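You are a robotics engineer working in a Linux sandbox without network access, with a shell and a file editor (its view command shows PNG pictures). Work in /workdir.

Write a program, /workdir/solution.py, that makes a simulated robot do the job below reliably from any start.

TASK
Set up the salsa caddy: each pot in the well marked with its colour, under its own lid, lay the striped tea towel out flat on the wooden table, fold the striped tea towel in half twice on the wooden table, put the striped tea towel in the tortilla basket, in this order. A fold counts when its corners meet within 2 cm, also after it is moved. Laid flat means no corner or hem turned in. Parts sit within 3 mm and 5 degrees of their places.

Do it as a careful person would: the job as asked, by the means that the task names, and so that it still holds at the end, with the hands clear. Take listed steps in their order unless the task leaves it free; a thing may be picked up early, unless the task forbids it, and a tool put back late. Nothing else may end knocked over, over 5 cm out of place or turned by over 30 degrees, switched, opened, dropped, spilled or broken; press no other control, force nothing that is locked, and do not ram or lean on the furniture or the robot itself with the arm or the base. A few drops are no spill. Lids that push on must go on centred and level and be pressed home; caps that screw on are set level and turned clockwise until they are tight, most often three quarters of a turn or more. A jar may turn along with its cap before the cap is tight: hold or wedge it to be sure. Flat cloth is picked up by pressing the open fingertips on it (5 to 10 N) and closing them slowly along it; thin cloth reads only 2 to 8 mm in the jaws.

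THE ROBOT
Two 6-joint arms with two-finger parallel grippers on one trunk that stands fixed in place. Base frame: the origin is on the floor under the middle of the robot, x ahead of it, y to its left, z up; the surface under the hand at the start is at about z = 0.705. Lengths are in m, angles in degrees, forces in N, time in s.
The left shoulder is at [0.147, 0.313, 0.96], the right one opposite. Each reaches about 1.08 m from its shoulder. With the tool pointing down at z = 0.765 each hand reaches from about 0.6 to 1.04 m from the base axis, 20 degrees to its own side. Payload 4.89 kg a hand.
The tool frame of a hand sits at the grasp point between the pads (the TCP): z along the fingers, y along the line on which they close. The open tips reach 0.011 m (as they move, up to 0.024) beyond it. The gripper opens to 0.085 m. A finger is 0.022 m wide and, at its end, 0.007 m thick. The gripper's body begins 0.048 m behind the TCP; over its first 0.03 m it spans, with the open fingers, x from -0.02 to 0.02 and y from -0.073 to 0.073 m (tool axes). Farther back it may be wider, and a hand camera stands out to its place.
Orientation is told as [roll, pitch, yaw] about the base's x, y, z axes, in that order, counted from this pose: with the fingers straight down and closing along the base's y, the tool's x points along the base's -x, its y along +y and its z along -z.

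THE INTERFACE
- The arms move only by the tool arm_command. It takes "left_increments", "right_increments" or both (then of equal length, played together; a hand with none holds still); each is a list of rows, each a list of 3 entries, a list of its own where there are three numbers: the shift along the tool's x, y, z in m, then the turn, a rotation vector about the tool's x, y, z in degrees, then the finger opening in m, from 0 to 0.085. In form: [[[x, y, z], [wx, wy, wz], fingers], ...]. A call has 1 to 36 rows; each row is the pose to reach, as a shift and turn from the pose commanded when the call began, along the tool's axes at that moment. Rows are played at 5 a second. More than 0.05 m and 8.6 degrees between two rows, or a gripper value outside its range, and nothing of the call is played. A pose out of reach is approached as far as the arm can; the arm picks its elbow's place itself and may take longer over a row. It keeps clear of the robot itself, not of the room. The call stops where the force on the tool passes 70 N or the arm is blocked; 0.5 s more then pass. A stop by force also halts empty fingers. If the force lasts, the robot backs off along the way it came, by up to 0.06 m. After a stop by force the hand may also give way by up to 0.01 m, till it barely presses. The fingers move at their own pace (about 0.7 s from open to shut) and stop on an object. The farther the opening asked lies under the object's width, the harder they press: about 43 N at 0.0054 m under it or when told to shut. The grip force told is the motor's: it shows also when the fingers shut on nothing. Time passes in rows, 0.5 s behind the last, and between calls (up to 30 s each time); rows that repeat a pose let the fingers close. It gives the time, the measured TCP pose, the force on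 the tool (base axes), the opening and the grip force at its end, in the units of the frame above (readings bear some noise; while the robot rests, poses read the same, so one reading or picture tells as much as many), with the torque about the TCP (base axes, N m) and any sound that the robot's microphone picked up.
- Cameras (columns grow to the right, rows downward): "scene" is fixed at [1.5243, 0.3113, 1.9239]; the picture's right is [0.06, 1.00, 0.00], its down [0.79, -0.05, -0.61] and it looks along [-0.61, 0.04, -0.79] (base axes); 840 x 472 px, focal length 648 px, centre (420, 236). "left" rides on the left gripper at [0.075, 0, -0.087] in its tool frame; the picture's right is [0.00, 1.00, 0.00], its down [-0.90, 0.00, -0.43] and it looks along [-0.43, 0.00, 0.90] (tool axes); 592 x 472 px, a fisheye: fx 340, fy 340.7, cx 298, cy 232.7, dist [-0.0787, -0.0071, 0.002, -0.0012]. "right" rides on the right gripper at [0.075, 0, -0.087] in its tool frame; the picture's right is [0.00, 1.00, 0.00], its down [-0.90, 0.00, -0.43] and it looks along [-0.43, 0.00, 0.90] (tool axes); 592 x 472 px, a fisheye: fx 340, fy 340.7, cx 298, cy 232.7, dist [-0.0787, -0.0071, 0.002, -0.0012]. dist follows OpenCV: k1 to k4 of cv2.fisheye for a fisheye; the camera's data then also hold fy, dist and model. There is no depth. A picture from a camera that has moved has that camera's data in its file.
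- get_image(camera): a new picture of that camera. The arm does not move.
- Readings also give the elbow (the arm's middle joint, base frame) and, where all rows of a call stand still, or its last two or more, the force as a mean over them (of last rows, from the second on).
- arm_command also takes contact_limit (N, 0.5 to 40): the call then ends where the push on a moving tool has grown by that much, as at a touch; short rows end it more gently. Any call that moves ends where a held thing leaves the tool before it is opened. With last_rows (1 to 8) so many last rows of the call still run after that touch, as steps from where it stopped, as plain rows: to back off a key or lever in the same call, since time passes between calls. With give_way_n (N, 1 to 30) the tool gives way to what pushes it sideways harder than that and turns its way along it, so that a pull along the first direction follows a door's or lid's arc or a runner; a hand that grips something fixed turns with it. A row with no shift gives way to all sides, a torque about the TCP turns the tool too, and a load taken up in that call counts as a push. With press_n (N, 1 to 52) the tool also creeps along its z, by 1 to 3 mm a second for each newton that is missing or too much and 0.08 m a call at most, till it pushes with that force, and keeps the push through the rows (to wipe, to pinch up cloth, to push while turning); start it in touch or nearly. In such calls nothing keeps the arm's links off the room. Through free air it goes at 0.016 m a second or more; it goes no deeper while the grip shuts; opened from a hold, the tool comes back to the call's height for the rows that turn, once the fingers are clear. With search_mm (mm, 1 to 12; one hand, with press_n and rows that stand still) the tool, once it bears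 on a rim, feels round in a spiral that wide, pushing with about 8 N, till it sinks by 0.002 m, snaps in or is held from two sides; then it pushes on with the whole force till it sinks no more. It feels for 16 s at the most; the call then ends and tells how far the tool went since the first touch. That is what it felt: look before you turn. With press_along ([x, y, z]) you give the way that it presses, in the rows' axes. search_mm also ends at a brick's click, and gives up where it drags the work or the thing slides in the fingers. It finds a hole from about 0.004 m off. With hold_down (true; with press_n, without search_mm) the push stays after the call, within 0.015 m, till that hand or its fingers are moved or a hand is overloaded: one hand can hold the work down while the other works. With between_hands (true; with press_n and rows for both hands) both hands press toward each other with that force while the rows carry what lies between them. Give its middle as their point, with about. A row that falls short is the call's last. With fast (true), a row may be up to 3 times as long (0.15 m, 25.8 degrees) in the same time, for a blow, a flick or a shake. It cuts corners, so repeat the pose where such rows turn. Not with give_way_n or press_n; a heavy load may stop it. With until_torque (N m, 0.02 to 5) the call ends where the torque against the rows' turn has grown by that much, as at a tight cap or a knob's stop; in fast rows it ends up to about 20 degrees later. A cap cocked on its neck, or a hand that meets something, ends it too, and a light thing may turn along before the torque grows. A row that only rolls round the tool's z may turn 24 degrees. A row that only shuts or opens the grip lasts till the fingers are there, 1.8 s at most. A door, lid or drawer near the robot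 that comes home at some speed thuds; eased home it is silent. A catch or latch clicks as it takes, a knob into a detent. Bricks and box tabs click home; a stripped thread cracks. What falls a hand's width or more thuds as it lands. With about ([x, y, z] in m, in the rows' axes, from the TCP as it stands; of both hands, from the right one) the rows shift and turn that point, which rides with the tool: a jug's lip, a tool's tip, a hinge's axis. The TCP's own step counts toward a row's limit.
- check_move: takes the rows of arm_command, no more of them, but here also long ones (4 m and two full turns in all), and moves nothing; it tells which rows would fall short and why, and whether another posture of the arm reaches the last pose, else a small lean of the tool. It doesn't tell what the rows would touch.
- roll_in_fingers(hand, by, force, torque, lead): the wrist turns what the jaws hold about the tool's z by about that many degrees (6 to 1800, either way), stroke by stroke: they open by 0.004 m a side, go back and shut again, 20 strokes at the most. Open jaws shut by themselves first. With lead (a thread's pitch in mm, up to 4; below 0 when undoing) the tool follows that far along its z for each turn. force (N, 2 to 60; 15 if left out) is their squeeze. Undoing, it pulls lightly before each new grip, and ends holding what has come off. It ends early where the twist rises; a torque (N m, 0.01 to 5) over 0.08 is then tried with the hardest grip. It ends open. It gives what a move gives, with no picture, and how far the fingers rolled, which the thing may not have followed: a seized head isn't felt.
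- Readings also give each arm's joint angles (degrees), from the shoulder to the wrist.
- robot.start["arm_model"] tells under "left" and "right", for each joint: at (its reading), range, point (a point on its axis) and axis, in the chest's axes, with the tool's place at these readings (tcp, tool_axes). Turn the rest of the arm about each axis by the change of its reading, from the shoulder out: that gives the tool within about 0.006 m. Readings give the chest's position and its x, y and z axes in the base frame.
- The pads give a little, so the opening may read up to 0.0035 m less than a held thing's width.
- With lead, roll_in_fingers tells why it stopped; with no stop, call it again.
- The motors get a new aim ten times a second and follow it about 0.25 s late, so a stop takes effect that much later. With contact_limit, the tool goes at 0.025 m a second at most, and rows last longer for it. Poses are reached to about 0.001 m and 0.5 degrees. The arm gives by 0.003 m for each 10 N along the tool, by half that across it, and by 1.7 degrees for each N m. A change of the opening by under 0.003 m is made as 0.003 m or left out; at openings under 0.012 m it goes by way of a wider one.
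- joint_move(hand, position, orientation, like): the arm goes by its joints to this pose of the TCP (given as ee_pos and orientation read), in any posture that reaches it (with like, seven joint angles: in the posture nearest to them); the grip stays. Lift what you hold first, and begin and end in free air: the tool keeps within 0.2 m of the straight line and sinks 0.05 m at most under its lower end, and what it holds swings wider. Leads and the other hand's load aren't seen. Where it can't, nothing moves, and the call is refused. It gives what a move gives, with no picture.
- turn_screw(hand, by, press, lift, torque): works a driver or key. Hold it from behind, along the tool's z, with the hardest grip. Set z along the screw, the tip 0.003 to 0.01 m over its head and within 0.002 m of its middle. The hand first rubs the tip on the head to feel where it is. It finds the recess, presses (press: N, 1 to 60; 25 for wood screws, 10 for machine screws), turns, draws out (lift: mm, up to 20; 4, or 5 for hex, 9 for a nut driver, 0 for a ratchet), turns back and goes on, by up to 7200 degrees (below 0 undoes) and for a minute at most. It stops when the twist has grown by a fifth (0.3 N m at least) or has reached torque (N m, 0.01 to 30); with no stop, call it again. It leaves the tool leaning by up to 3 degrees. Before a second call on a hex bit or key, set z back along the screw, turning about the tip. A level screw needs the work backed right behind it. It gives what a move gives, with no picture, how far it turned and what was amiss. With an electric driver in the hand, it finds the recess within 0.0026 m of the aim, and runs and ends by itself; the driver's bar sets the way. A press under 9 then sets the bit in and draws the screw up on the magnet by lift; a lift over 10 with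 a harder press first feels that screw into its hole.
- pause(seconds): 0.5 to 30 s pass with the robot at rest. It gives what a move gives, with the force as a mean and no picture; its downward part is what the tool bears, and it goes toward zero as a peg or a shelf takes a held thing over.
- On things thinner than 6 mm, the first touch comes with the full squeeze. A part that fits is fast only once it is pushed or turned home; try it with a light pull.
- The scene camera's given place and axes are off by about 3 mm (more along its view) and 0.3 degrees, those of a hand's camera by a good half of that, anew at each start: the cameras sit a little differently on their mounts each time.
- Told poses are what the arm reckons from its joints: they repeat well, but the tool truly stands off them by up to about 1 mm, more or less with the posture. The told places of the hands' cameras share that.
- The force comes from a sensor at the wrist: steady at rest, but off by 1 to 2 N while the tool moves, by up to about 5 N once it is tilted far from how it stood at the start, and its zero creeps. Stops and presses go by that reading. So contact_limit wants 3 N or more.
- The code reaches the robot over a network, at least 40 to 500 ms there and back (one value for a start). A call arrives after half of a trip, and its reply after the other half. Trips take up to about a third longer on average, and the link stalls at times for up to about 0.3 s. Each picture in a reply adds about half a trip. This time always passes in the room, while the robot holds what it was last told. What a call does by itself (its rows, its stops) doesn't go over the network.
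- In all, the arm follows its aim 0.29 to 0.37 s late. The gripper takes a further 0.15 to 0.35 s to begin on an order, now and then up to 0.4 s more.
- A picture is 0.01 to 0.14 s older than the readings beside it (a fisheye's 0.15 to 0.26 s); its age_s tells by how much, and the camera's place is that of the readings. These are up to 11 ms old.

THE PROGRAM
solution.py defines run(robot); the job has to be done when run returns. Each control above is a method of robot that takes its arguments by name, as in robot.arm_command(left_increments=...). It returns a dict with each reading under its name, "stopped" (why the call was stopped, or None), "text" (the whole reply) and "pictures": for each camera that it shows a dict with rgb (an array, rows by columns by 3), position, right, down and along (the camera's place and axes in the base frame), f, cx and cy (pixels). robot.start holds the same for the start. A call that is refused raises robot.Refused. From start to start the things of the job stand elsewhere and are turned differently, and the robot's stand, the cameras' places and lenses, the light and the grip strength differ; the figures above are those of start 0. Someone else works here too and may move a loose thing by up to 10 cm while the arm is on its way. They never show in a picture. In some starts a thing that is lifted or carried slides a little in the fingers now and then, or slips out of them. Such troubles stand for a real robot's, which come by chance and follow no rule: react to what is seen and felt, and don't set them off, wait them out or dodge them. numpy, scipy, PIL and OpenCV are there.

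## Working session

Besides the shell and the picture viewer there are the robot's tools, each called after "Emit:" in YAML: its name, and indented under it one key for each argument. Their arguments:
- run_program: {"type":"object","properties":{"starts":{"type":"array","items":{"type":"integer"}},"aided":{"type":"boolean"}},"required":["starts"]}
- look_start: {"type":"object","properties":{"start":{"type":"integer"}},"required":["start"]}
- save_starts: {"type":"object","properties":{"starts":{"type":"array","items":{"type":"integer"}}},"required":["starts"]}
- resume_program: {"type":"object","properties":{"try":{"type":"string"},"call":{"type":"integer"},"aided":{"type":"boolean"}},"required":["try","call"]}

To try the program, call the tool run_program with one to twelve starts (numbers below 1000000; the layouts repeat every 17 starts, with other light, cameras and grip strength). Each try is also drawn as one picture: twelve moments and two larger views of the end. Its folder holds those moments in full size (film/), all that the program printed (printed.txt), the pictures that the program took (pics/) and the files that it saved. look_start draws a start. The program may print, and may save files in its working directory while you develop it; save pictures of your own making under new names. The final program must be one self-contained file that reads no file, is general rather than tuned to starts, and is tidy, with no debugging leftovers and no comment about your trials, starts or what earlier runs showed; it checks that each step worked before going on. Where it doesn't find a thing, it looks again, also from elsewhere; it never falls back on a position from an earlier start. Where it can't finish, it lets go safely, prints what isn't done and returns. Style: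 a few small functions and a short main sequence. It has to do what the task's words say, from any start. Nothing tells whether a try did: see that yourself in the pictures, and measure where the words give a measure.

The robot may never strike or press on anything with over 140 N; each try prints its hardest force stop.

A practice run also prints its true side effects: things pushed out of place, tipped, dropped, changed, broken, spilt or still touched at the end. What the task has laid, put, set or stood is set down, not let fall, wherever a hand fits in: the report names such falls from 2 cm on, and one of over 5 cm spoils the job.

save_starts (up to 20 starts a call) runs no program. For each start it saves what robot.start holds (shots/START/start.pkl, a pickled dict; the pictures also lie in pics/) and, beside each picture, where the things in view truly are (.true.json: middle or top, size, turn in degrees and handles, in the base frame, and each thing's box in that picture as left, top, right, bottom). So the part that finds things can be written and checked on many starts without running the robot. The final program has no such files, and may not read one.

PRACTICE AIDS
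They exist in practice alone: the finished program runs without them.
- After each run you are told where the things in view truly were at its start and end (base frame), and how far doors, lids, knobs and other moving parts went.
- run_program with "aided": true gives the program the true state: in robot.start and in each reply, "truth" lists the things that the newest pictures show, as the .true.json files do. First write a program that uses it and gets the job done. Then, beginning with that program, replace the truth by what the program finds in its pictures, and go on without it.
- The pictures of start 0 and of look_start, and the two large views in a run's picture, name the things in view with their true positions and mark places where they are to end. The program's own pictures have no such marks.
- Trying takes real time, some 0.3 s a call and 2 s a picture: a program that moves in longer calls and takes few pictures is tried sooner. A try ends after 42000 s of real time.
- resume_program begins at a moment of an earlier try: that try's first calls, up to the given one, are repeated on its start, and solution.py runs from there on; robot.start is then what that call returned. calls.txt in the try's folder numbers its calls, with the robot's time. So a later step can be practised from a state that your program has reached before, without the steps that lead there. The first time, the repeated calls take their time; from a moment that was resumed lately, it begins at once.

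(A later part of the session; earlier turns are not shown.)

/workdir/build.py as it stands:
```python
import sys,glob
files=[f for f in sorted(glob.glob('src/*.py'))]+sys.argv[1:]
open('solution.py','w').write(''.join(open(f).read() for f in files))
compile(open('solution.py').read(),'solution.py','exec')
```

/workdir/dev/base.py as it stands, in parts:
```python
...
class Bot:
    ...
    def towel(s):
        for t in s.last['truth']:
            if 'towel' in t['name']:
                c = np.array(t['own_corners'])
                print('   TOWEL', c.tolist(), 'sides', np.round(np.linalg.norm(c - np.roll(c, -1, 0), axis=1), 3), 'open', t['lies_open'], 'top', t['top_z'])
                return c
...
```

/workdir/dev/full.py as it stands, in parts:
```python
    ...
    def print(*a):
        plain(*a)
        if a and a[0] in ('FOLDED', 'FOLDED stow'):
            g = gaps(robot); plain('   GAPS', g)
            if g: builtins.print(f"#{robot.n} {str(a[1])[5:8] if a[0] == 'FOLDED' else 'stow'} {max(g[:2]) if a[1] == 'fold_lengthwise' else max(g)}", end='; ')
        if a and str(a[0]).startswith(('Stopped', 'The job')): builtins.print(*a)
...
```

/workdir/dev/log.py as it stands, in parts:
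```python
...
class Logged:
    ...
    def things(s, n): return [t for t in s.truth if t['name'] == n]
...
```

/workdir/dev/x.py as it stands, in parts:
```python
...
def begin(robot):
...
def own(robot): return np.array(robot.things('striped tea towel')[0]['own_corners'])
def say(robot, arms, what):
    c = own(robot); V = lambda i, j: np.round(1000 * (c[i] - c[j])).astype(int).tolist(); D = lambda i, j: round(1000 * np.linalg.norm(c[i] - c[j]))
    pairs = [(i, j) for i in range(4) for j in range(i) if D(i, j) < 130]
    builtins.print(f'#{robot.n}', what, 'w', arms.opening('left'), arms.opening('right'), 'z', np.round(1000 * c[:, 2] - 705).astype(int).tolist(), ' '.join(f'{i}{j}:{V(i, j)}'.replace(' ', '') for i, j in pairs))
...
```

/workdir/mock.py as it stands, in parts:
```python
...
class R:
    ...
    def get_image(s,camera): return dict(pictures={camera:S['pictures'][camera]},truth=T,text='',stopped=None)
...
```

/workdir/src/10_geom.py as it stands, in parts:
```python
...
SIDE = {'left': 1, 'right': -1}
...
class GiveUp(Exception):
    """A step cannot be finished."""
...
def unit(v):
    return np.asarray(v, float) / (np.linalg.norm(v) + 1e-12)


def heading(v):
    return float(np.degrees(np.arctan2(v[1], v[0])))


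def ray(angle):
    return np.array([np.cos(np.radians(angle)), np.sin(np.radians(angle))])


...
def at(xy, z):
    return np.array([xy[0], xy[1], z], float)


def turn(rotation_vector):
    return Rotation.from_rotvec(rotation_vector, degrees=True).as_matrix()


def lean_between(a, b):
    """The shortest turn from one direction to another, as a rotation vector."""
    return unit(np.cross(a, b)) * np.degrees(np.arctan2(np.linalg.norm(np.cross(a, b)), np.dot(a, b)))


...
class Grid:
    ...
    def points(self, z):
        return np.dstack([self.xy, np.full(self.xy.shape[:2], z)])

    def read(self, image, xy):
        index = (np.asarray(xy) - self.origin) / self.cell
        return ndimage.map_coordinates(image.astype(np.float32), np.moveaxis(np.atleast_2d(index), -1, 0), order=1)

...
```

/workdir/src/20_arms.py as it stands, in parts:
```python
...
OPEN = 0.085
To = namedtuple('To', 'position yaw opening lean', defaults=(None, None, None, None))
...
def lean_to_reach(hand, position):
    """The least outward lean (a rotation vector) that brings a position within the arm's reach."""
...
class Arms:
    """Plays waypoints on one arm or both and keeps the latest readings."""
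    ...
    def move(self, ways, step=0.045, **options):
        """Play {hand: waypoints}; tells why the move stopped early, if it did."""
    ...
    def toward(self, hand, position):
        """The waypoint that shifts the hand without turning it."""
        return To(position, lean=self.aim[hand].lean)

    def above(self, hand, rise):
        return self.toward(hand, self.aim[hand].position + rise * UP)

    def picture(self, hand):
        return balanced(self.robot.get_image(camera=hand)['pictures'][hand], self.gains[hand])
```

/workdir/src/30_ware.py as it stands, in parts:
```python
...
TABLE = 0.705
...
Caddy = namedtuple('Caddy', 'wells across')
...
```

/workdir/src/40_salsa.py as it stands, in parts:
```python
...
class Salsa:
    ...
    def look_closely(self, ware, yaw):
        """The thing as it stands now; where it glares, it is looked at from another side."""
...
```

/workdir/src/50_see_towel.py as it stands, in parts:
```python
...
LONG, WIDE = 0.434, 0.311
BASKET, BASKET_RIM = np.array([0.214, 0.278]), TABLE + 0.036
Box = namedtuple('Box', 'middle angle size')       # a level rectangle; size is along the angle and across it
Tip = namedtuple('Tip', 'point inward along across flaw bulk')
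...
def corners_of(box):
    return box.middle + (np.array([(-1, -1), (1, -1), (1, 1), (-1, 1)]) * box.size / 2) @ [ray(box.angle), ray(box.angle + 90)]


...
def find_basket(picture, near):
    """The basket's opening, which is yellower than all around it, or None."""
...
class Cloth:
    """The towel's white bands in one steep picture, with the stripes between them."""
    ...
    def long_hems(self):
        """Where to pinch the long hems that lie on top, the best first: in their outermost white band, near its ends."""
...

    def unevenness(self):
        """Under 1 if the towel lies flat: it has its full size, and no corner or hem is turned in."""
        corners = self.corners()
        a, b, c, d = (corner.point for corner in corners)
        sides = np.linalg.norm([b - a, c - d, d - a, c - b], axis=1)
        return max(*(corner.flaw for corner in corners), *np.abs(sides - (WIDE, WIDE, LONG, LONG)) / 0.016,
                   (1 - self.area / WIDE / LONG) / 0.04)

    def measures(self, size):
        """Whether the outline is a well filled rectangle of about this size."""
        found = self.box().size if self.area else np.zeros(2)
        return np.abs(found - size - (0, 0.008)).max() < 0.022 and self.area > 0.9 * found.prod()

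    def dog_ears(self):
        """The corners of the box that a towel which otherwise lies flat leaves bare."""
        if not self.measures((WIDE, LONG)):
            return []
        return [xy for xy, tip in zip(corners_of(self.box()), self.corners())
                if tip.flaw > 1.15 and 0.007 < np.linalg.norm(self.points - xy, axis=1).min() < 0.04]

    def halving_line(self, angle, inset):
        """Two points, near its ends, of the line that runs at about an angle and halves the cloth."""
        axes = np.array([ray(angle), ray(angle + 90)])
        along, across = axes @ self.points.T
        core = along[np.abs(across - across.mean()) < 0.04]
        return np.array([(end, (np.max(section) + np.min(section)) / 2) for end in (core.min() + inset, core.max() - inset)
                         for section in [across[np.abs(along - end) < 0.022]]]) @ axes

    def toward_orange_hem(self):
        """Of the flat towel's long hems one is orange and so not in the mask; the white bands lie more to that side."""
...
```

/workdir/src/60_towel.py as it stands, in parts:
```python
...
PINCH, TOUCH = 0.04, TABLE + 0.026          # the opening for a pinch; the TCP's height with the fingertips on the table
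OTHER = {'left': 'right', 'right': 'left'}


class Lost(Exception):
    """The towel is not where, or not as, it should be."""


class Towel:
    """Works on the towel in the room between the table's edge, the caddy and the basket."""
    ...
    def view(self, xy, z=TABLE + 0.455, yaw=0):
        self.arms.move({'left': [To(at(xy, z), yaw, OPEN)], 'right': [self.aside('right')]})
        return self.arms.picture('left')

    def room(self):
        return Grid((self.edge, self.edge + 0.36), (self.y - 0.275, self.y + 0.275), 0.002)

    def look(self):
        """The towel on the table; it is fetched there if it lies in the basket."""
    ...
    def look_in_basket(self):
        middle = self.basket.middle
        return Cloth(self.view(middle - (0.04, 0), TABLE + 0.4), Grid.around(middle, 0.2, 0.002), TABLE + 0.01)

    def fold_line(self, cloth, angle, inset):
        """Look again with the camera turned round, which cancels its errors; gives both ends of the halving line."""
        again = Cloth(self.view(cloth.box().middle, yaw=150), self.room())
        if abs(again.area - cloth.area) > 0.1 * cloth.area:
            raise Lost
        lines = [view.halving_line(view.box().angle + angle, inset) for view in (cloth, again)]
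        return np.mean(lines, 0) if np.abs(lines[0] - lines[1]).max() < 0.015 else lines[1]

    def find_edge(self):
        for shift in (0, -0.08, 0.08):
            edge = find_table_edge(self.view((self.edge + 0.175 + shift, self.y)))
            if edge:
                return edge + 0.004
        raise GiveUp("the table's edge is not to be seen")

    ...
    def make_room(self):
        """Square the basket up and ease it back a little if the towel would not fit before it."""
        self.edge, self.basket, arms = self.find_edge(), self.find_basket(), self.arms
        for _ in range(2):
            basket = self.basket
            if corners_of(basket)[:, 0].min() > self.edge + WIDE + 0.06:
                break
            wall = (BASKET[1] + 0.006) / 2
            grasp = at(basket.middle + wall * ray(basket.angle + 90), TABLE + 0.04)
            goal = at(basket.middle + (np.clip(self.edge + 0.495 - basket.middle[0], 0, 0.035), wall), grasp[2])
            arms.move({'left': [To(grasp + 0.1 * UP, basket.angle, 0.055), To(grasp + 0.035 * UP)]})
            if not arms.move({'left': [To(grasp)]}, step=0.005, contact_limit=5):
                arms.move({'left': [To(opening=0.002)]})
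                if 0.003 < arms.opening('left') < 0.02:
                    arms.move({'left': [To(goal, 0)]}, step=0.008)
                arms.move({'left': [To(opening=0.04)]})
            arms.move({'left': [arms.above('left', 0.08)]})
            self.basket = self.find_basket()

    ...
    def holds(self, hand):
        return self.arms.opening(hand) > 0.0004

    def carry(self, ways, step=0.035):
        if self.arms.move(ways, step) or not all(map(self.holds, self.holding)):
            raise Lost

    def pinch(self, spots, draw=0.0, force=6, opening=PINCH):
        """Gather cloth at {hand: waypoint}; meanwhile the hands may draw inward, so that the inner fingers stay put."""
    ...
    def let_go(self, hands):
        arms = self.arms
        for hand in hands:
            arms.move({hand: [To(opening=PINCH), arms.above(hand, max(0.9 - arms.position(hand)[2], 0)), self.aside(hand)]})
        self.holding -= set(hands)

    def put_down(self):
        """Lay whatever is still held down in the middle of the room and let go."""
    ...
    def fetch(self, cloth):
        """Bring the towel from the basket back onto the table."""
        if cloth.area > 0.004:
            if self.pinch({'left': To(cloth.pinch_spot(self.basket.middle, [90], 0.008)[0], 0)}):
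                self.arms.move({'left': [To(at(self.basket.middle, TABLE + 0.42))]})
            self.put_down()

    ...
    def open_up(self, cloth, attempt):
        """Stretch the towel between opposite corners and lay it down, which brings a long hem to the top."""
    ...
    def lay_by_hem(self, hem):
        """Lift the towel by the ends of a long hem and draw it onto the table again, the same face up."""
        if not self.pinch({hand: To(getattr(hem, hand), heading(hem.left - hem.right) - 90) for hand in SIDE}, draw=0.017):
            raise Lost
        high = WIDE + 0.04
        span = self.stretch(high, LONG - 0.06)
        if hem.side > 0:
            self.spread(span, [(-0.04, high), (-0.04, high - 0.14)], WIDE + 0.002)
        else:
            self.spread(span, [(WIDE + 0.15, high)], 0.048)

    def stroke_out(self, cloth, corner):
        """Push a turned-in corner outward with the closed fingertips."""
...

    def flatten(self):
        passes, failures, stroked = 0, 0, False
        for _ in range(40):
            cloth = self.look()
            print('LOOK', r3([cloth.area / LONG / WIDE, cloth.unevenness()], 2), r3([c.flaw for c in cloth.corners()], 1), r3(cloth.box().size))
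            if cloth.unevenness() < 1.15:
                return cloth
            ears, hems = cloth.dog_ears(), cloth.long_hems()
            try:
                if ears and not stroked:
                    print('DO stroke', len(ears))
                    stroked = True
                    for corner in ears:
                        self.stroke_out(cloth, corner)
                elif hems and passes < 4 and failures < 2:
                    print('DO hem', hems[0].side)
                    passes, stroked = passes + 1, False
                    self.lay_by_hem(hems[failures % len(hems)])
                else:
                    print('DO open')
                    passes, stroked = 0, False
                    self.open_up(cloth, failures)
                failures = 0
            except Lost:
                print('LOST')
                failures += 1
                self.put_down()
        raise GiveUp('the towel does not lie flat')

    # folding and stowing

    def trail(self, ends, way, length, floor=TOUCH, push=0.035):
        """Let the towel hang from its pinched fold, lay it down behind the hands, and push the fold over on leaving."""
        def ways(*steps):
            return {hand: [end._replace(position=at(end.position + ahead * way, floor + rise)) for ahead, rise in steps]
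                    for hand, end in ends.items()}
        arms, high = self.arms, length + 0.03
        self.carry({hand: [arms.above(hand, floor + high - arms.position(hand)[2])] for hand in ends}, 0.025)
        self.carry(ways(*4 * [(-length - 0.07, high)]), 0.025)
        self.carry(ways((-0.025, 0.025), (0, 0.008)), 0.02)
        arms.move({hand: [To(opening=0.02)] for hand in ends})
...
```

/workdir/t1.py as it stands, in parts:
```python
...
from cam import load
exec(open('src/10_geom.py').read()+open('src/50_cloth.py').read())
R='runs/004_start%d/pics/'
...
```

```bash
cd /workdir && python3 - <<'E'
s=open('src/50_see_towel.py').read()
a=s.index("    def unevenness(self):")
s=s[:a]+'''    def unevenness(self):
        """Under 1 if the towel lies flat: it has its full size, and no corner or hem is turned in."""
        corners = self.corners()
        a, b, c, d = (corner.point for corner in corners)
        sides = np.linalg.norm([b - a, c - d, d - a, c - b], axis=1)
        return max(*(corner.flaw / 1.15 for corner in corners), *np.abs(sides - (WIDE, WIDE, LONG, LONG)) / 0.014,
                   (1 - self.area / WIDE / LONG) / 0.035)

    def measures(self, size):
        """Whether the outline is a well filled rectangle of about this size."""
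        found = self.box().size if self.area else np.zeros(2)
        return np.abs(found - size - 0.004).max() < 0.02 and self.area > 0.9 * found.prod()

    def dog_ears(self):
        """The corners of the box that a towel which otherwise lies flat leaves bare."""
        if not self.measures(np.array([WIDE, LONG])):
            return []
        return [xy for xy, tip in zip(corners_of(self.box()), self.corners())
                if tip.flaw > 1.15 and 0.007 < np.linalg.norm(self.points - xy, axis=1).min() < 0.04]

    def halving_line(self, inset):
        """Two points, near its ends, of the line that runs away from the robot and halves the cloth."""
        axes = np.array([ray(self.box().angle), ray(self.box().angle + 90)])
        along, across = axes @ self.points.T
        core = along[np.abs(across - across.mean()) < 0.025]
        ends = np.percentile(core, 0.5) + inset, np.percentile(core, 99.5) - inset
        return np.array([(end, (np.max(section) + np.min(section)) / 2) for end in ends
                         for section in [across[np.abs(along - end) < 0.022]]]) @ axes
'''
open('src/50_see_towel.py','w').write(s)

s=open('src/60_towel.py').read()
s=s.replace('''OTHER = {'left': 'right', 'right': 'left'}
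''','''OTHER = {'left': 'right', 'right': 'left'}
Fold = namedtuple('Fold', 'before inset opening lean rest tilt leave')
Fold.__doc__ = """The towel's size before; how the hands pinch it and lean apart; how far from the table's edge
they set the fold down, and how tilted; where they then go, ahead and up."""
FOLDS = (Fold(before=np.array([WIDE, LONG]), inset=0.016, opening=PINCH, lean=0, rest=0.245, tilt=0, leave=(0.035, 0.008)),
         Fold(before=np.array([LONG / 2, WIDE]), inset=0.014, opening=0.05, lean=20, rest=0.21, tilt=20, leave=(0.025, 0.04)))
PACKET = np.array([WIDE / 2, LONG / 2])
''')
a=s.index("    def fold_line("); b=s.index("    def find_edge(")
s=s[:a]+'''    def look_closely(self):
        """The whole of the folded towel."""
        cloth = self.look()
        return Cloth(self.view(cloth.box().middle + (0.02, 0), TABLE + 0.3), self.room()).whole()

'''+s[b:]
s=s.replace("if corners_of(basket)[:, 0].min() > self.edge + WIDE + 0.06:","if corners_of(basket)[:, 0].min() > self.edge + WIDE + 0.05 and abs(basket.angle) < 4:")
s=s.replace('''        """Square the basket up and ease it back a little if the towel would not fit before it."""''','''        """Square the basket up, and ease it back a little if the towel would not fit before it."""''')
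s=s.replace("high = WIDE + 0.04","high = WIDE + 0.032").replace("(-0.04, high - 0.14)], WIDE + 0.002)","(-0.04, high - 0.14)], WIDE - 0.006)").replace("[(WIDE + 0.15, high)]","[(WIDE + 0.142, high)]")
a=s.index("    def flatten(self):")
s=s[:a]+'''    def flatten(self):
        """The far hem is taken if it can be, since drawing the towel over the table's edge smooths it."""
        passes, failures = 0, 0
        for _ in range(40):
            cloth = self.look()
            whole = cloth.whole()
            print('LOOK', r3([whole.area / LONG / WIDE, whole.unevenness()], 2), r3([c.flaw for c in whole.corners()], 1), r3(whole.box().size))
            if whole.unevenness() < 1:
                return whole
            ears, hems = whole.dog_ears(), sorted(cloth.long_hems(), key=lambda hem: hem.side < 0)
            try:
                if ears and passes == 2:
                    print('DO stroke', len(ears))
                    for corner in ears:
                        self.stroke_out(whole, corner)
                    passes += 1
                elif hems and passes < 6 and failures < 2:
                    hem = hems[(failures + (passes == 4)) % len(hems)]
                    print('DO hem', hem.side)
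                    self.lay_by_hem(hem)
                    passes += 1
                else:
                    print('DO open')
                    passes = 0
                    self.open_up(cloth, failures)
                failures = 0
            except Lost:
                print('LOST')
                failures += 1
                self.put_down()
        raise GiveUp('the towel does not lie flat')

    # folding and stowing

    def fold(self, cloth, fold):
        """Lift the towel by both ends of its middle line, so that the halves hang together. Turn it square to the
        table's edge and draw it over that onto the table again, the fold ahead."""
        near, far = cloth.halving_line(fold.inset)
        middle, start, half = (near + far) / 2, heading(far - near), np.linalg.norm(far - near) / 2

        def hands(*poses):
            return {hand: [To(at(xy + side * half * ray(angle), TOUCH + rise), angle, None,
                              chain([0, tilt, 0], side * fold.lean * at(ray(angle + 90), 0)))
                           for xy, rise, angle, tilt in poses] for hand, side in SIDE.items()}

        if not self.pinch({hand: way[0] for hand, way in hands((middle, 0, start, 0)).items()}, opening=fold.opening):
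            self.arms.move({hand: [self.arms.above(hand, -0.025)] for hand in SIDE}, step=0.015)
            self.let_go(SIDE)
            return
        y = self.y if fold is FOLDS[0] else np.clip(self.basket.middle[1], self.y - 0.1, self.y + 0.1)
        high, back, rest = fold.before[1] / 2 + 0.035, np.array([max(self.edge - 0.05, 0.3), y]), self.edge + fold.rest
        self.carry(hands(*[(middle + (back - middle) * share, high, start + (90 - start) * share, 0) for share in np.linspace(0, 1, 5)],
                         (back, 0.07, 90, 0)), 0.025)
        self.carry(hands(((self.edge + 0.03, y), 0.03, 90, 0), ((rest - 0.025, y), 0.025, 90, fold.tilt), ((rest, y), 0.008, 90, fold.tilt)), 0.02)
        self.arms.move({hand: [To(opening=0.02)] for hand in SIDE})
        self.arms.move(hands(((rest + fold.leave[0], y), fold.leave[1], 90, fold.tilt)), step=0.012)
        self.rise()

    def stow(self, cloth):
        """Take the last fold by its faces, lift it over the basket's rim and draw the rest of the towel in behind it."""
        arms, box, basket = self.arms, cloth.box(), self.basket
        spine, way = cloth.halving_line(0)[1], ray(box.angle)
        self.carry({'left': [To(at(spine, TOUCH + rise), box.angle + 90, 0.05) for rise in (0.1, 0.03)]})
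        arms.move({'left': [To(at(spine, TOUCH + 0.008))]}, step=0.005, contact_limit=6)
        arms.move({'left': [To(at(spine - 0.015 * way, TOUCH + 0.009), opening=0)]})
        if not self.holds('left'):
            self.let_go(['left'])
            return False
        self.holding, ahead = {'left'}, ray(basket.angle)

        def over(distance, rise, lean):
            position = at(basket.middle + distance * ahead, TOUCH + rise)
            return To(position, basket.angle + 90, None, max(lean, np.linalg.norm(lean_to_reach('left', position))) * at(ray(basket.angle - 90), 0))
        self.carry({'left': [over(-0.16, 0.085, 0), over(-0.07, 0.09, 0), over(0.02, 0.045, 15)]}, 0.02)
        self.carry({'left': [over(0.055, 0.03, 25), over(0.068, 0.022, 27)]}, 0.015)
        arms.move({'left': [To(opening=0.02)]})
        self.rise()
        return True

    def fold_and_check(self, cloth, fold, after):
        """Make a fold, again if the pinch failed, and check the shape that it leaves."""
        for _ in range(3):
            self.fold(cloth, fold)
            cloth = self.look_closely()
            print('FOLDED', 1 + (fold is FOLDS[1]), r3(cloth.box().size), r3(cloth.area / cloth.box().size.prod(), 2))
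            if cloth.measures(after):
                return cloth
            if not cloth.measures(fold.before):
                break
        raise Lost

    def put_away(self):
        """Fold the flat towel twice and stow it; begin again from the flat towel whenever that goes wrong."""
        for _ in range(6):
            try:
                cloth = self.fold_and_check(self.flatten(), FOLDS[0], FOLDS[1].before)
                cloth = self.fold_and_check(cloth, FOLDS[1], PACKET)
                for _ in range(3):
                    self.basket = self.find_basket()
                    if self.stow(cloth):
                        break
                    cloth = self.look_closely()
                    if not cloth.measures(PACKET):
                        raise Lost
                cloth = self.look_in_basket().whole()
                print('FOLDED', 3, r3(cloth.box().size), r3(cloth.area / cloth.box().size.prod(), 2), r3(cloth.box().middle - self.basket.middle))
                if cloth.measures(PACKET) and np.linalg.norm(cloth.box().middle - self.basket.middle) < 0.035:
                    return
                self.fetch(cloth)
            except Lost:
                print('LOST FOLD')
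                self.put_down()
        raise GiveUp('the towel is not folded and in the basket')
'''
open('src/60_towel.py','w').write(s)
s=open('src/10_geom.py').read()
s=s.replace('''def lean_between(a, b):''','''def chain(second, first):
    """One turn after another, all as rotation vectors."""
    return Rotation.from_matrix(turn(second) @ turn(first)).as_rotvec(degrees=True)


def lean_between(a, b):''')
open('src/10_geom.py','w').write(s)
E
cat > dev/reach.py <<'E'

def run(robot):
    arms = Arms(robot)
    class Fake:
        def __init__(s, c, w, l): s.c = np.array(c); s.w, s.l = w, l; s.area = 1; s.points = s.c[None]
        def box(s): return Box(s.c, 0, np.array([s.w, s.l]))
        def whole(s): return s
        def stripes(s, xy): return 90
        def halving_line(s, inset): return s.c + np.outer((-1, 1), ray(0)) * (s.w / 2 - inset)
        def pinch_spot(s, p, angles, m): return p + .02 * unit(s.c - p), angles[0]
        def tips(s): return [Tip(s.c + d, -unit(d), 0, 0, 1, .2) for d in ((.14, .2), (-.14, -.2), (.14, -.2), (-.14, .2))]
    global Cloth
    for ex, yc, bx, by in ((.486, .169, .98, .252), (.486, .12, .98, .187), (.436, .22, .93, .313), (.386, .27, .88, .339), (.336, .12, .83, .19)):
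        print('layout', ex, yc)
        t = Towel(arms, Caddy({'red': np.array([ex + .14, yc + .33])}, ray(0))); t.basket = Box(np.array([bx, by]), 0, BASKET)
        f = Fake((ex + .16, yc), WIDE, LONG); Cloth = lambda *a: f
        def go(name, *a):
            print('  ', name)
            try: t.look(); getattr(t, name)(*a)
            except Lost: print('   lost'); t.put_down()
        go('fold', f, FOLDS[0]); f = Fake((ex + .16, yc), LONG / 2, WIDE); go('fold', f, FOLDS[1]); f = Fake((ex + .145, by), *PACKET); go('stow', f)
        t.look_in_basket(); f.c = t.basket.middle; print('   fetch'); t.fetch(f)
def r3(v, n=3): return ''
E
python3 build.py dev/reach.py && python3 mock.py 0
```

```text
layout 0.486 0.169
   fold
   fold
   stow
   fetch
layout 0.486 0.12
   fold
   fold
   stow
   fetch
layout 0.436 0.22
   fold
   fold
   stow
   fetch
layout 0.386 0.27
   fold
   fold
   stow
   fetch
layout 0.336 0.12
   fold
   fold
   stow
   fetch
ok, t 431
```

```bash
cd /workdir && cat > dev/gaps.py <<'E'

def towel_truth(robot): return (robot.things('striped tea towel') or [None])[0]
def gaps(robot):
    t = towel_truth(robot)
    if not t: return None
    c = np.array(t['own_corners']); d = lambda i, j: round(1000 * np.linalg.norm(c[i] - c[j]))
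    return [d(0, 1), d(2, 3), d(0, 3), d(1, 2), d(0, 2), d(1, 3)]
def report(robot):
    global print
    plain = print
    def print(*a):
        plain(*a)
        if a and a[0] == 'FOLDED':
            g = gaps(robot); plain('   GAPS', g)
            if g: builtins.print(f"{'#%d ' % robot.n * (a[1] == 1)}{max(g[:2]) if a[1] == 1 else max(g)}", end=', ' if a[1] < 3 else '; ')
        if a and str(a[0]).startswith(('Stopped', 'The job')): builtins.print(*a)
E
cat > dev/e33.py <<'E'
def run(robot):
    robot, arms, t = begin(robot); report(robot)
    cloth = t.look().whole()
    for fold in FOLDS:
        t.fold(cloth, fold); cloth = t.look_closely(); print('FOLDED', 1 + (fold is FOLDS[1]), r3(cloth.box().size)); say(robot, arms, f'{r3(cloth.box().size)}')
    t.view(corners_of(cloth.box())[0] + (0.03, 0), TABLE + 0.1)
    t.basket = t.find_basket(); t.stow(cloth); cloth = t.look_in_basket().whole(); say(robot, arms, f'{r3(cloth.box().size)} {t.basket}')
    t.view(corners_of(cloth.box())[0] + (0.03, 0), TABLE + 0.12); builtins.print(t.find_basket())
E
python3 build.py dev/log.py dev/x.py dev/gaps.py dev/e33.py; ls runs | tail -3; grep -c . runs/013_start39/calls.txt; head -3 runs/020_start39/calls.txt
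```

```text
033_start39
034_start39
035_start39
106
1 2.3 s arm_command
2 3.3 s arm_command
3 3.5 s get_image
```

Emit:
resume_program:
  try: "013_start39"
  call: 57
  aided: true

```text
start 39: the program crashed; ended at 170 s after 24 calls; force stops 0; side effects: taco towel is still touched; picture: runs/036_start39/film.png
truly, at the start (base frame, m): salsa pot middle [0.668, 0.537, 0.738], turned 88.0 degrees; salsa lid middle [0.574, 0.394, 0.726], turned -50.0 degrees; salsa pot middle [0.686, 0.415, 0.738], turned -78.0 degrees; salsa lid middle [0.568, 0.658, 0.726], turned 167.0 degrees; salsa pot middle [0.668, 0.665, 0.736], turned 127.0 degrees; salsa lid middle [0.57, 0.539, 0.728], turned -133.0 degrees; striped tea towel middle [0.519, 0.18, 0.73], its own corners [[0.504, 0.141, 0.706], [0.494, 0.3, 0.706], [0.535, 0.242, 0.706], [0.531, 0.019, 0.706]], 22% lying open; wooden table top [0.686, -0.136, 0.705], turned 0.0 degrees; tortilla basket top [0.79, 0.19, 0.709], turned -87.0 degrees; salsa caddy middle [0.467, 0.52, 0.717], turned -90.0 degrees; salsa pot board middle [0.635, 0.531, 0.709], turned -87.0 degrees; coffee mill crank middle [0.69, -0.337, 0.903], turned to 0.0 degrees (shut 0.0, open 360.0); tortilla basket middle [0.79, 0.19, 0.725], turned -87.0 degrees
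truly, at the end (base frame, m): salsa pot middle [0.668, 0.537, 0.738], turned 88.0 degrees; salsa lid middle [0.574, 0.394, 0.726], turned -50.0 degrees; salsa pot middle [0.686, 0.415, 0.738], turned -78.0 degrees; salsa lid middle [0.568, 0.658, 0.726], turned 167.0 degrees; salsa pot middle [0.668, 0.665, 0.736], turned 127.0 degrees; salsa lid middle [0.57, 0.539, 0.728], turned -133.0 degrees; striped tea towel middle [0.297, 0.22, 0.713], its own corners [[0.271, 0.25, 0.577], [0.3, 0.105, 0.646], [0.29, 0.104, 0.635], [0.248, 0.224, 0.591]], 12% lying open; wooden table top [0.686, -0.136, 0.705], turned 0.0 degrees; tortilla basket top [0.824, 0.185, 0.709], turned -90.0 degrees; salsa caddy middle [0.467, 0.52, 0.717], turned -90.0 degrees; teal gym shorts middle [0.47, -0.283, 0.74], its own corners (two of the hem, then the upper outer ends) [[0.519, -0.294, 0.706], [0.514, -0.177, 0.706], [0.403, -0.164, 0.71], [0.38, -0.312, 0.707]], the middle of its top edge [0.449, -0.206, 0.706], 18% lying open; salsa pot board middle [0.635, 0.531, 0.709], turned -87.0 degrees
truly, parts that move: coffee mill crank turns from 0 (shut) to 360 (open) degrees: 0 at the start, 0 to 0 on the way, 0 at the end; coffee mill drawer slides from 0 (shut) to 75 (open) mm: 0 at the start, 0 to 0 on the way, 0 at the end
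#17 5, #17 [0.222, 0.318] w 0.0848 0.0851 z [1, 3, 3, 1] 10:[-2,4,2] 32:[3,-3,-2]
Traceback (most recent call last):
  File "solution.py", line 1227, in run
    t.fold(cloth, fold); cloth = t.look_closely(); print('FOLDED', 1 + (fold is FOLDS[1]), r3(cloth.box().size)); say(robot, arms, f'{r3(cloth.box().size)}')
    ~~~~~~^^^^^^^^^^^^^
  File "solution.py", line 1044, in fold
    self.carry(hands(*[(middle + (back - middle) * share, high, start + (90 - start) * share, 0) for share in np.linspace(0, 1, 5)],
    ~~~~~~~~~~^^^^^^^^^^^^^^^^^^^^^^^^^^^^^^^^^^^^^^^^^^^^^^^^^^^^^^^^^^^^^^^^^^^^^^^^^^^^^^^^^^^^^^^^^^^^^^^^^^^^^^^^^^^^^^^^^^^^^^
  File "solution.py", line 866, in carry
    raise Lost
<run_path>.Lost
```

```bash
cd /workdir && tail -22 runs/036_start39/log.txt | cut -c1-260
```

```text
#16 t=150/180 r [0.4591,-0.2982,1.0818] o=[-0.4,0.1,-0.2] F=[0.4,0.3,-0.1] w=0.0851 g=0.0  
#17 PIC left
FOLDED 1 [0.222, 0.318]
   GAPS [5, 5, 315, 314, 318, 311]
#18 t=154/188 l [0.5878,0.1163,0.7717] o=[0.2,19.9,-0.3] F=[0.3,0.1,0.2] w=0.0496 g=0.1  
#18 t=154/188 r [0.3974,0.1181,0.772] o=[0.0,-19.9,-0.4] F=[0.3,0.9,1.3] w=0.0506 g=0.0  
#19 t=157/198 l [0.5877,0.1164,0.7298] o=[0.1,19.8,-0.3] F=[-0.3,0.6,0.9] w=0.0499 g=0.2 {'contact_limit': 4} stopped in row 10 (left hand): the force on the tool changed by as much as was asked; the commanded pose now lies on the row's line,as far along as t
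#19 t=157/198 r [0.3982,0.1181,0.7303] o=[0.0,-19.9,-0.3] F=[0.1,0.5,2.5] w=0.0506 g=0.4 {'contact_limit': 4} stopped in row 10 (left hand): the force on the tool changed by as much as was asked; the commanded pose now lies on the row's line,as far along as t
#20 t=158/205 l [0.5872,0.1166,0.7294] o=[-0.1,19.6,-0.3] F=[0.8,0.3,7.3] w=0.0499 g=1.1 {'press_n': 6} 
#20 t=158/205 r [0.3981,0.1181,0.73] o=[0.1,-20.0,-0.4] F=[-0.3,0.6,5.4] w=0.0506 g=0.8 {'press_n': 6} 
#21 t=160/219 l [0.5874,0.116,0.7325] o=[-0.3,19.7,-0.4] F=[-0.2,-0.2,7.7] w=0.0115 g=4.6 {'press_n': 6} 
#21 t=160/219 r [0.3982,0.1186,0.7331] o=[0.2,-20.1,-0.4] F=[-0.4,-0.7,8.6] w=0.0134 g=6.6 {'press_n': 6} 
   TOWEL [[0.383,-0.016,0.706],[0.382,-0.012,0.708],[0.387,0.261,0.708],[0.391,0.259,0.706]] open 0.44 top 0.732
#22 t=162/240 l [0.5869,0.1168,0.7332] o=[-0.2,19.8,-0.3] F=[-0.5,0.5,0.6] w=0.0035 g=33.7  
#22 t=162/240 r [0.3979,0.1179,0.7336] o=[0.3,-20.1,-0.6] F=[0.4,0.9,1.4] w=0.0102 g=31.8  
   TOWEL [[0.392,-0.017,0.706],[0.391,-0.011,0.708],[0.387,0.261,0.708],[0.391,0.258,0.706]] open 0.44 top 0.73
#23 t=163/253 l [0.5874,0.1164,0.7623] o=[-0.1,19.8,-0.3] F=[-0.2,0.8,-0.9] w=0.0035 g=33.7  
#23 t=163/253 r [0.3978,0.1177,0.763] o=[0.3,-20.1,-0.6] F=[0.2,0.1,0.6] w=0.0099 g=31.2  
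   TOWEL [[0.394,-0.012,0.706],[0.391,-0.005,0.708],[0.389,0.255,0.708],[0.392,0.253,0.706]] open 0.42 top 0.757
#24 t=170/306 l [0.3008,0.28,0.8246] o=[0.2,19.8,89.8] F=[0.2,-1.4,-0.7] w=0.0035 g=33.8  
#24 t=170/306 r [0.2987,0.0903,0.8011] o=[0.3,-20.1,89.8] F=[0.6,1.0,0.4] w=0.0102 g=31.6  
   TOWEL [[0.273,0.25,0.576],[0.299,0.105,0.646],[0.283,0.103,0.635],[0.25,0.225,0.591]] open 0.12 top 0.818
```

View /workdir/runs/036_start39/film.png

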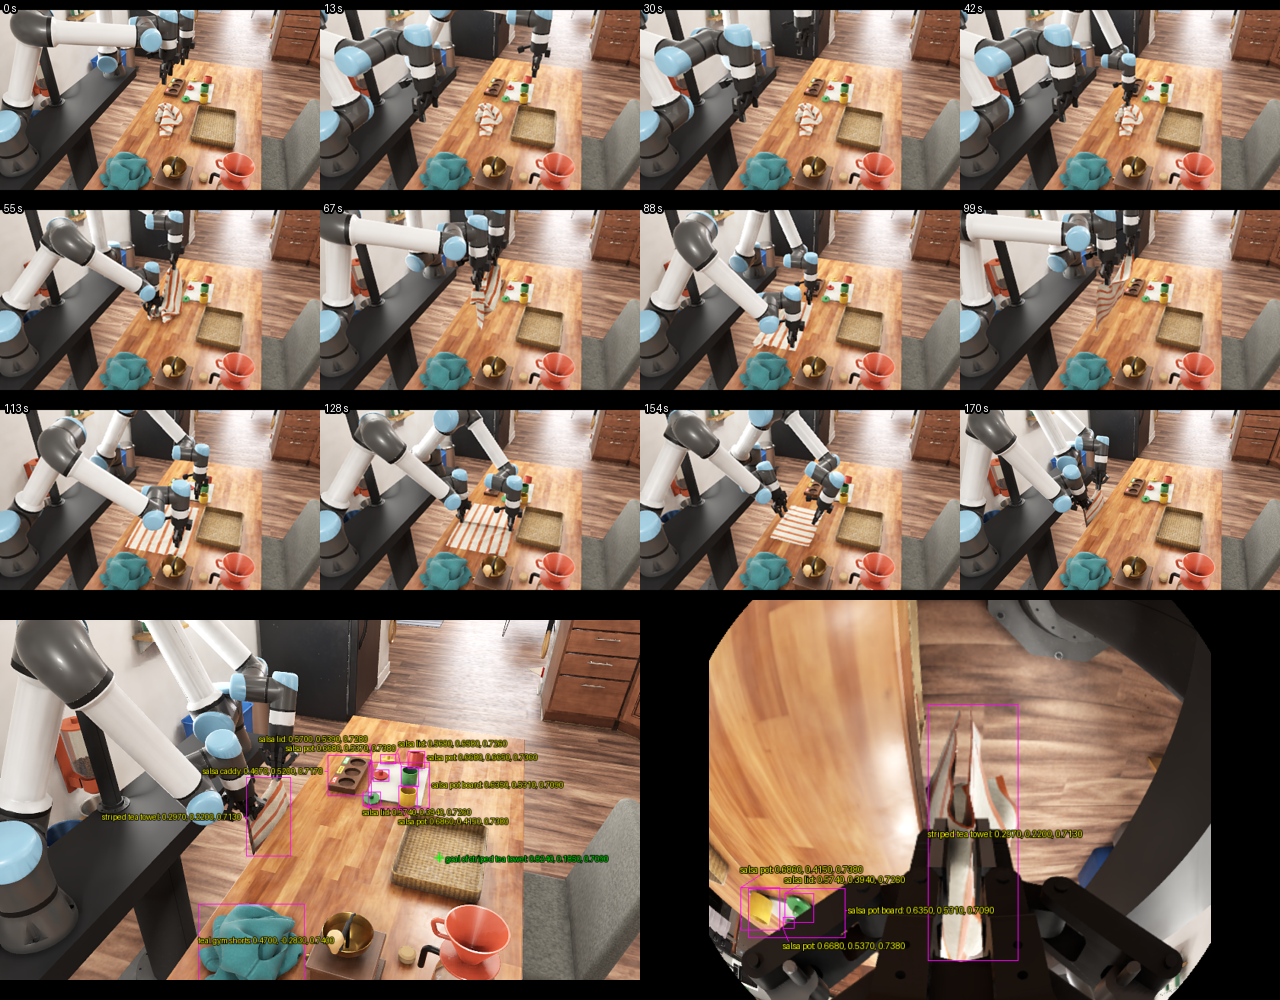

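```bash
cd /workdir; for e in 21 22 23 25 26; do echo "### e$e"; cat dev/e$e.py; done; for r in 021 022 023 025 026 027; do echo "== $r"; cut -c1-200 runs/${r}_start39/printed.txt; done; tail -12 runs/036_start39/calls.txt
```

```text
### e21
def run(robot):
    robot, arms, t = begin(robot)
    c = own(robot)[:, :2]; a, b = (c[0] + c[1]) / 2, (c[2] + c[3]) / 2
    way = ray(heading(b - a) - 90); near = (a + b) / 2 + 0.016 * way; far = (a + b) / 2 + (LONG / 2 - 0.02) * way
    middle, angle, half = (near + far) / 2, heading(far - near), np.linalg.norm(far - near) / 2
    t.pinch(pair(middle, angle, half, lean=12), force=8); say(robot, arms, 'pinched')
    land(robot, t, middle, angle, half, WIDE / 2, 0.2, 12)
    t.look()
### e22
def run(robot):
    robot, arms, t = begin(robot)
    c = own(robot)[:, :2]; a, b = (c[0] + c[1]) / 2, (c[2] + c[3]) / 2
    for dy, force, opening, rows in ((-0.093, 20, 0.04, 1), (0.093, 8, 0.04, 10), (0, 35, 0.04, 5)):
        nip(robot, t, 'right', (a + b) / 2 + (0.016, dy), 0, force, opening, rows); unnip(t, 'right', opening)
### e23
def run(robot):
    real = robot; robot, arms, t = begin(robot); first = True
    for x in (0.33, 0.38):
      for hand, ys in (('left', (0.15, 0.25, 0.35)), ('right', (-0.08, 0.03, 0.12, 0.2))):
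        for y in ys:
            out = []
            for yaw in (90, -90):
                for tilt in (30, 45, 60):
                    lean = np.array([0, -tilt, 0.])
                    rows = arms.increments(hand, [To(at((x + .1, y), 0.9), yaw, .06, lean / 2), To(at((x - 0.01, y), 0.8), yaw, .06, lean), To(at((x - 0.015, y), 0.71), yaw, .06, lean)])
                    r = real.check_move(**{hand + '_increments': rows}); text = r['text']
                    print(x, hand, y, yaw, tilt, text)
                    out.append(text[:0] + ('.' if 'short' not in text and 'not' not in text else 'X'))
                    if first: builtins.print(text[:300]); first = False
            builtins.print(x, hand, y, ''.join(out), end='; ')
### e25
def slide_in(robot, t, xy, yaw):
    arms, b = t.arms, t.basket; way = ray(b.angle)
    P = lambda d, rise: To(at(b.middle + d * way, TOUCH + rise), yaw + b.angle)
    t.holding = {'left'}
    t.carry({'left': [P(-0.15, 0.045)]}, 0.02); say(robot, arms, 'before')
    t.carry({'left': [P(-0.04, 0.05), P(0.02, 0.04)]}, 0.02); say(robot, arms, 'over')
    t.carry({'left': [P(0.075, 0.02)]}, 0.015); say(robot, arms, 'in')
    t.carry({'left': [P(0.078, 0.008)]}, 0.015)
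def run(robot):
    robot, arms, t = begin(robot)
    cloth = Cloth(arms.picture('left'), t.room()); box = cloth.box(); say(robot, arms, f'start {r3(box.size)} {t.basket}')
    xy = box.middle + (box.size[0] / 2 - 0.024) * ray(box.angle)
    nip(robot, t, 'left', xy, box.angle, 8, 0.05)
    slide_in(robot, t, xy, 0)
    arms.move({'left': [To(), To(opening=0.05), To()]}, press_n=3); say(robot, arms, 'open')
    t.rise(); say(robot, arms, 'released')
    t.look_in_basket()
### e26
def run(robot):
    robot, arms, t = begin(robot)
    c = own(robot)[:, :2]; a, b = (c[0] + c[1]) / 2, (c[2] + c[3]) / 2
    way = ray(heading(b - a) - 90); hem = (a + b) / 2; angle = heading(way); side = at(ray(angle + 90), 0)
    R = lambda *w, **k: arms.move({'right': list(w)}, **k)
    arms.move({'right': [To(at(hem + 0.014 * way, TOUCH + r), angle, 0.04, -20 * side) for r in (0.1, 0.02)],
               'left': [To(at(hem + (LONG / 2 - 0.012) * way, TOUCH + r), angle, 0.04, 20 * side) for r in (0.14, 0.1)]})
    R(arms.above('right', -0.03), step=0.005, contact_limit=4)
    R(arms.toward('right', arms.aim['right'].position + at(0.011 * way, 0)), To(), step=0.004, press_n=3); say(robot, arms, 'shoved')
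    R(arms.above('right', 0.008), arms.toward('right', at(hem + 0.005 * way, arms.aim['right'].position[2] + 0.008))); say(robot, arms, 'lifted')
    arms.picture('right')
    R(arms.above('right', -0.02), step=0.004, contact_limit=4)
    R(To(), To(), press_n=7)
    R(To(opening=0.012), press_n=7); R(arms.above('right', 0.003)._replace(opening=0)); R(arms.above('right', 0.015)); say(robot, arms, 'hem')
    arms.picture('right')
    nip(robot, t, 'left', hem + (LONG / 2 - 0.012) * way, angle, 8, 0.04, lean=20 * side)
    middle = hem + (LONG / 2 - 0.007) / 2 * way; t.holding = set(SIDE)
    land(robot, t, middle, angle, (LONG / 2 - 0.017) / 2, WIDE / 2, 0.2, 20)
    t.look()
== 021
Traceback (most recent call last):
  File "solution.py", line 1173, in run
    t.pinch(pair(middle, angle, half), force=8); say(robot, arms, 'pinched')
    ~~~~~~~^^^^^^^^^^^^^^^^^^^^^^^^^^^^^^^^^^^^
  File "solution.py", line 851, in pinch
    self.carry({hand: [spot._replace(position=at(spot.position, TOUCH + rise), opening=opening) for rise in (0.13, 0.04)]
    ~~~~~~~~~~^^^^^^^^^^^^^^^^^^^^^^^^^^^^^^^^^^^^^^^^^^^^^^^^^^^^^^^^^^^^^^^^^^^^^^^^^^^^^^^^^^^^^^^^^^^^^^^^^^^^^^^^^^^
  File "solution.py", line 846, in carry
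    raise Lost
<run_path>.Lost
== 022
#6 pinched w 0.0035 0.0029 z [1, 3, 4, 1] 10:[-5,11,2] 32:[7,7,-3]
#7 hang w 0.0035 0.0029 z [1, 44, 43, 1] 10:[-81,25,43] 20:[-81,36,42] 21:[0,11,-1] 30:[15,105,0] 32:[96,69,-42]
#8 beyond w 0.0032 0.0029 z [-157, -73, -73, -153] 21:[-5,-20,0] 30:[-5,-25,4]
#9 drawn w 0.0038 0.0029 z [7, 1, 2, 2] 21:[-2,-8,1] 30:[-2,-24,-5]
#12 released w 0.0195 0.0195 z [8, 1, 2, 3] 21:[-1,-4,1] 30:[-2,-23,-5]
== 023
#6 F20 o0.04 rows1 z0.7298 f19.5,19.2 w0.0109 w 0.0851 0.0029 z [1, 2, 1, 1] 10:[-8,47,1] 32:[15,9,0]
#15 F8 o0.04 rows10 z0.7299 f7.1,7.4 w0.0112 w 0.0851 0.0026 z [1, 1, 16, 1] 10:[-13,21,0] 32:[17,43,-15]
#24 F35 o0.04 rows5 z0.7229 f18.0,28.7 w0.088 w 0.0851 0.0547 z [1, 1, 1, 2] 10:[-12,21,0] 32:[18,17,1]
== 025
#6 F8 o0.06 rows1 z0.7273 f9.4,8.0 w0.0109 w 0.0038 0.0848 z [1, 3, 4, 1] 10:[-3,3,2] 32:[-1,-6,-3]
#14 zip 0.09 w 0.0038 0.0035 z [1, 3, 3, 1] 10:[-1,15,2] 32:[-2,-6,-2]
#21 zip 0.05 w 0.0038 0.0035 z [1, 3, 3, 1] 10:[0,22,2] 32:[0,-5,-2]
#28 zip 0.015 w 0.0038 0.0051 z [1, 3, 3, 1] 10:[2,18,2] 32:[6,6,-2]
#29 hang w 0.0038 0.0051 z [97, 121, 101, 96] 10:[0,-4,24] 20:[-4,11,4] 21:[-4,15,-20] 30:[10,2,-1] 31:[10,6,-25] 32:[14,-9,-5]
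#30 beyond w 0.0038 0.0048 z [-21, 4, -16, -22] 10:[3,1,25] 20:[-10,-5,5] 21:[-13,-6,-20] 30:[-2,10,-1] 31:[-5,9,-26] 32:[8,15,-6]
#31 drawn w 0.0038 0.0048 z [1, 1, 3, 2] 10:[32,3,0] 20:[-3,-4,2] 21:[-35,-7,2] 30:[-2,3,1] 31:[-34,0,1] 32:[1,7,-1]
#34 released w 0.0198 0.0198 z [1, 1, 4, 2] 10:[32,0,0] 20:[-3,-3,3] 21:[-35,-3,3] 30:[-2,3,1] 31:[-34,3,1] 32:[1,6,-2]
== 026
#1 start [0.139, 0.225] Box(middle=array([0.824, 0.185]), angle=0.0, size=array([0.214, 0.278])) w 0.0851 0.0851 z [1, 1, 4, 2] 10:[32,0,0] 20:[-3,-3,3] 21:[-35,-3,3] 30:[-2,3,1] 31:[-34,3,1] 32:[1,6,
#7 F8 o0.05 rows1 z0.7295 f7.2,9.5 w0.0122 w 0.0019 0.0851 z [2, 1, 7, 6] 10:[30,0,-1] 20:[6,7,5] 21:[-24,7,6] 30:[-2,3,4] 31:[-32,3,5] 32:[-8,-4,-1]
#8 before w 0.0019 0.0851 z [3, 1, 9, 6] 10:[26,2,-2] 20:[18,21,6] 21:[-8,19,8] 30:[-2,3,3] 31:[-28,1,5] 32:[-20,-18,-3]
#9 over w 0.0019 0.0851 z [3, 1, 8, 6] 10:[26,-4,-2] 20:[22,19,5] 21:[-4,23,7] 30:[-1,3,3] 31:[-27,7,5] 32:[-23,-16,-2]
#10 in w 0.0019 0.0851 z [3, 1, 8, 6] 10:[25,-6,-2] 20:[22,17,5] 21:[-3,23,7] 30:[-2,3,3] 31:[-27,9,5] 32:[-24,-14,-2]
#12 open w 0.0506 0.0851 z [3, 1, 8, 6] 10:[26,-7,-2] 20:[22,16,5] 21:[-4,23,7] 30:[-1,3,3] 31:[-27,10,5] 32:[-23,-13,-2]
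#13 released w 0.0509 0.0851 z [3, 1, 8, 6] 10:[26,-7,-2] 20:[22,16,5] 21:[-4,23,7] 30:[-1,3,3] 31:[-27,10,5] 32:[-23,-13,-2]
== 027
#3 shoved w 0.0403 0.0403 z [1, 3, 3, 1] 10:[-2,4,2] 32:[2,-6,-2]
#4 lifted w 0.0403 0.0403 z [1, 3, 3, 1] 10:[-2,4,2] 32:[1,-6,-2]
#10 hem w 0.0403 0.0029 z [1, 3, 3, 1] 10:[-3,8,2] 32:[4,-2,-2]
#17 F8 o0.04 rows1 z0.7296 f9.7,7.6 w0.0122 w 0.0 0.0026 z [1, 3, 3, 1] 10:[-3,8,2] 32:[4,-1,-2]
Traceback (most recent call last):
  File "solution.py", line 1197, in run
    land(robot, t, middle, angle, (LONG / 2 - 0.017) / 2, WIDE / 2, 0.2, 20)
    ~~~~^^^^^^^^^^^^^^^^^^^^^^^^^^^^^^^^^^^^^^^^^^^^^^^^^^^^^^^^^^^^^^^^^^^^
  File "solution.py", line 1161, in land
    t.carry(ways(pair(middle, angle, half, high, lean)), 0.025); say(robot, arms, 'hang')
    ~~~~~~~^^^^^^^^^^^^^^^^^^^^^^^^^^^^^^^^^^^^^^^^^^^^^^^^^^^^
  File "solution.py", line 846, in carry
    raise Lost
<run_path>.Lost
70 145.4 s arm_command
71 148.6 s arm_command
72 148.8 s get_image
73 150.5 s arm_command
74 150.7 s get_image
75 154.3 s arm_command
76 157.1 s arm_command
77 158.3 s arm_command
78 159.9 s arm_command
79 161.7 s arm_command
80 163.1 s arm_command
81 169.5 s arm_command
```

```bash
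cd /workdir && cat > dev/e34.py <<'E'
def run(robot):
    robot, arms, t = begin(robot); report(robot)
    cloth = Cloth(arms.picture('left'), t.room()).whole(); near, far = cloth.halving_line(0); way = unit(far - near); angle = heading(way); side = at(ray(angle + 90), 0)
    c = own(robot); builtins.print(r3(near), r3(far), r3(c.mean(0)))
    L = lambda *w, **k: arms.move({'left': list(w)}, **k); R = lambda *w, **k: arms.move({'right': list(w)}, **k)
    t.pinch({'left': To(far - 0.014 * way, angle, None, 20 * side)}, opening=0.05); say(robot, arms, 'spine')
    R(To(at(near, TOUCH + 0.15), angle, OPEN, -20 * side), To(at(near + 0.0 * way, TOUCH + 0.07), angle, OPEN, -20 * side)); arms.picture('right')
    for h in (0.06, 0.09, 0.12):
        L(arms.toward('left', at(far - 0.014 * way, TOUCH + h)), step=0.01); say(robot, arms, f'h{h}'); arms.picture('right')
    robot.get_image(camera='scene')
E
python3 build.py dev/log.py dev/x.py dev/gaps.py dev/e34.py
```

```text
(no output)
```

Emit:
resume_program:
  try: "036_start39"
  call: 74
  aided: true

```text
start 39: the program ran to its end; ended at 171 s after 16 calls; force stops 0; side effects: taco towel is still touched; picture: runs/037_start39/film.png
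truly, at the start (base frame, m): salsa pot middle [0.668, 0.537, 0.738], turned 88.0 degrees; salsa lid middle [0.574, 0.394, 0.726], turned -50.0 degrees; salsa pot middle [0.686, 0.415, 0.738], turned -78.0 degrees; salsa lid middle [0.568, 0.658, 0.726], turned 167.0 degrees; salsa pot middle [0.668, 0.665, 0.736], turned 127.0 degrees; salsa lid middle [0.57, 0.539, 0.728], turned -133.0 degrees; striped tea towel middle [0.519, 0.18, 0.73], its own corners [[0.504, 0.141, 0.706], [0.494, 0.3, 0.706], [0.535, 0.242, 0.706], [0.531, 0.019, 0.706]], 22% lying open; wooden table top [0.686, -0.136, 0.705], turned 0.0 degrees; tortilla basket top [0.79, 0.19, 0.709], turned -87.0 degrees; salsa caddy middle [0.467, 0.52, 0.717], turned -90.0 degrees; salsa pot board middle [0.635, 0.531, 0.709], turned -87.0 degrees; coffee mill crank middle [0.69, -0.337, 0.903], turned to 0.0 degrees (shut 0.0, open 360.0); tortilla basket middle [0.79, 0.19, 0.725], turned -87.0 degrees
truly, at the end (base frame, m): salsa pot middle [0.668, 0.537, 0.738], turned 88.0 degrees; salsa lid middle [0.574, 0.394, 0.726], turned -50.0 degrees; salsa pot middle [0.686, 0.415, 0.738], turned -78.0 degrees; salsa lid middle [0.568, 0.658, 0.726], turned 167.0 degrees; salsa pot middle [0.668, 0.665, 0.736], turned 127.0 degrees; salsa lid middle [0.57, 0.539, 0.728], turned -133.0 degrees; striped tea towel middle [0.524, 0.116, 0.745], its own corners [[0.456, -0.011, 0.706], [0.454, -0.008, 0.708], [0.456, 0.245, 0.708], [0.457, 0.241, 0.706]], 30% lying open; wooden table top [0.686, -0.136, 0.705], turned 0.0 degrees; tortilla basket top [0.824, 0.185, 0.709], turned -90.0 degrees; tortilla basket middle [0.824, 0.185, 0.725], turned -90.0 degrees; coffee pad middle [0.8, -0.175, 0.723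], turned 0.0 degrees; coffee pad middle [0.8, -0.175, 0.711], turned 0.0 degrees; coffee mill drawer middle [0.668, -0.27, 0.737], slid to 0.0 (shut 0.0, open 0.075); coffee mill middle [0.69, -0.27, 0.788], turned -90.0 degrees; teal gym shorts middle [0.47, -0.283, 0.74], its own corners (two of the hem, then the upper outer ends) [[0.519, -0.294, 0.706], [0.514, -0.177, 0.706], [0.403, -0.164, 0.71], [0.38, -0.312, 0.707]], the middle of its top edge [0.449, -0.206, 0.706], 18% lying open; salsa caddy middle [0.467, 0.52, 0.717], turned -90.0 degrees
truly, parts that move: coffee mill crank turns from 0 (shut) to 360 (open) degrees: 0 at the start, 0 to 0 on the way, 0 at the end; coffee mill drawer slides from 0 (shut) to 75 (open) mm: 0 at the start, 0 to 0 on the way, 0 at the end
[0.384, 0.119] [0.6, 0.117] [0.386, 0.122, 0.707]
#7 spine w 0.0048 0.0851 z [1, 3, 3, 1] 10:[-1,4,2] 32:[2,-4,-2]
#10 h0.06 w 0.0048 0.0851 z [1, 3, 3, 1] 10:[-2,4,2] 32:[3,-3,-2]
#12 h0.09 w 0.0048 0.0851 z [1, 3, 3, 1] 10:[-2,3,2] 32:[2,-4,-2]
#14 h0.12 w 0.0048 0.0851 z [1, 3, 3, 1] 10:[-2,3,2] 32:[1,-4,-2]
```

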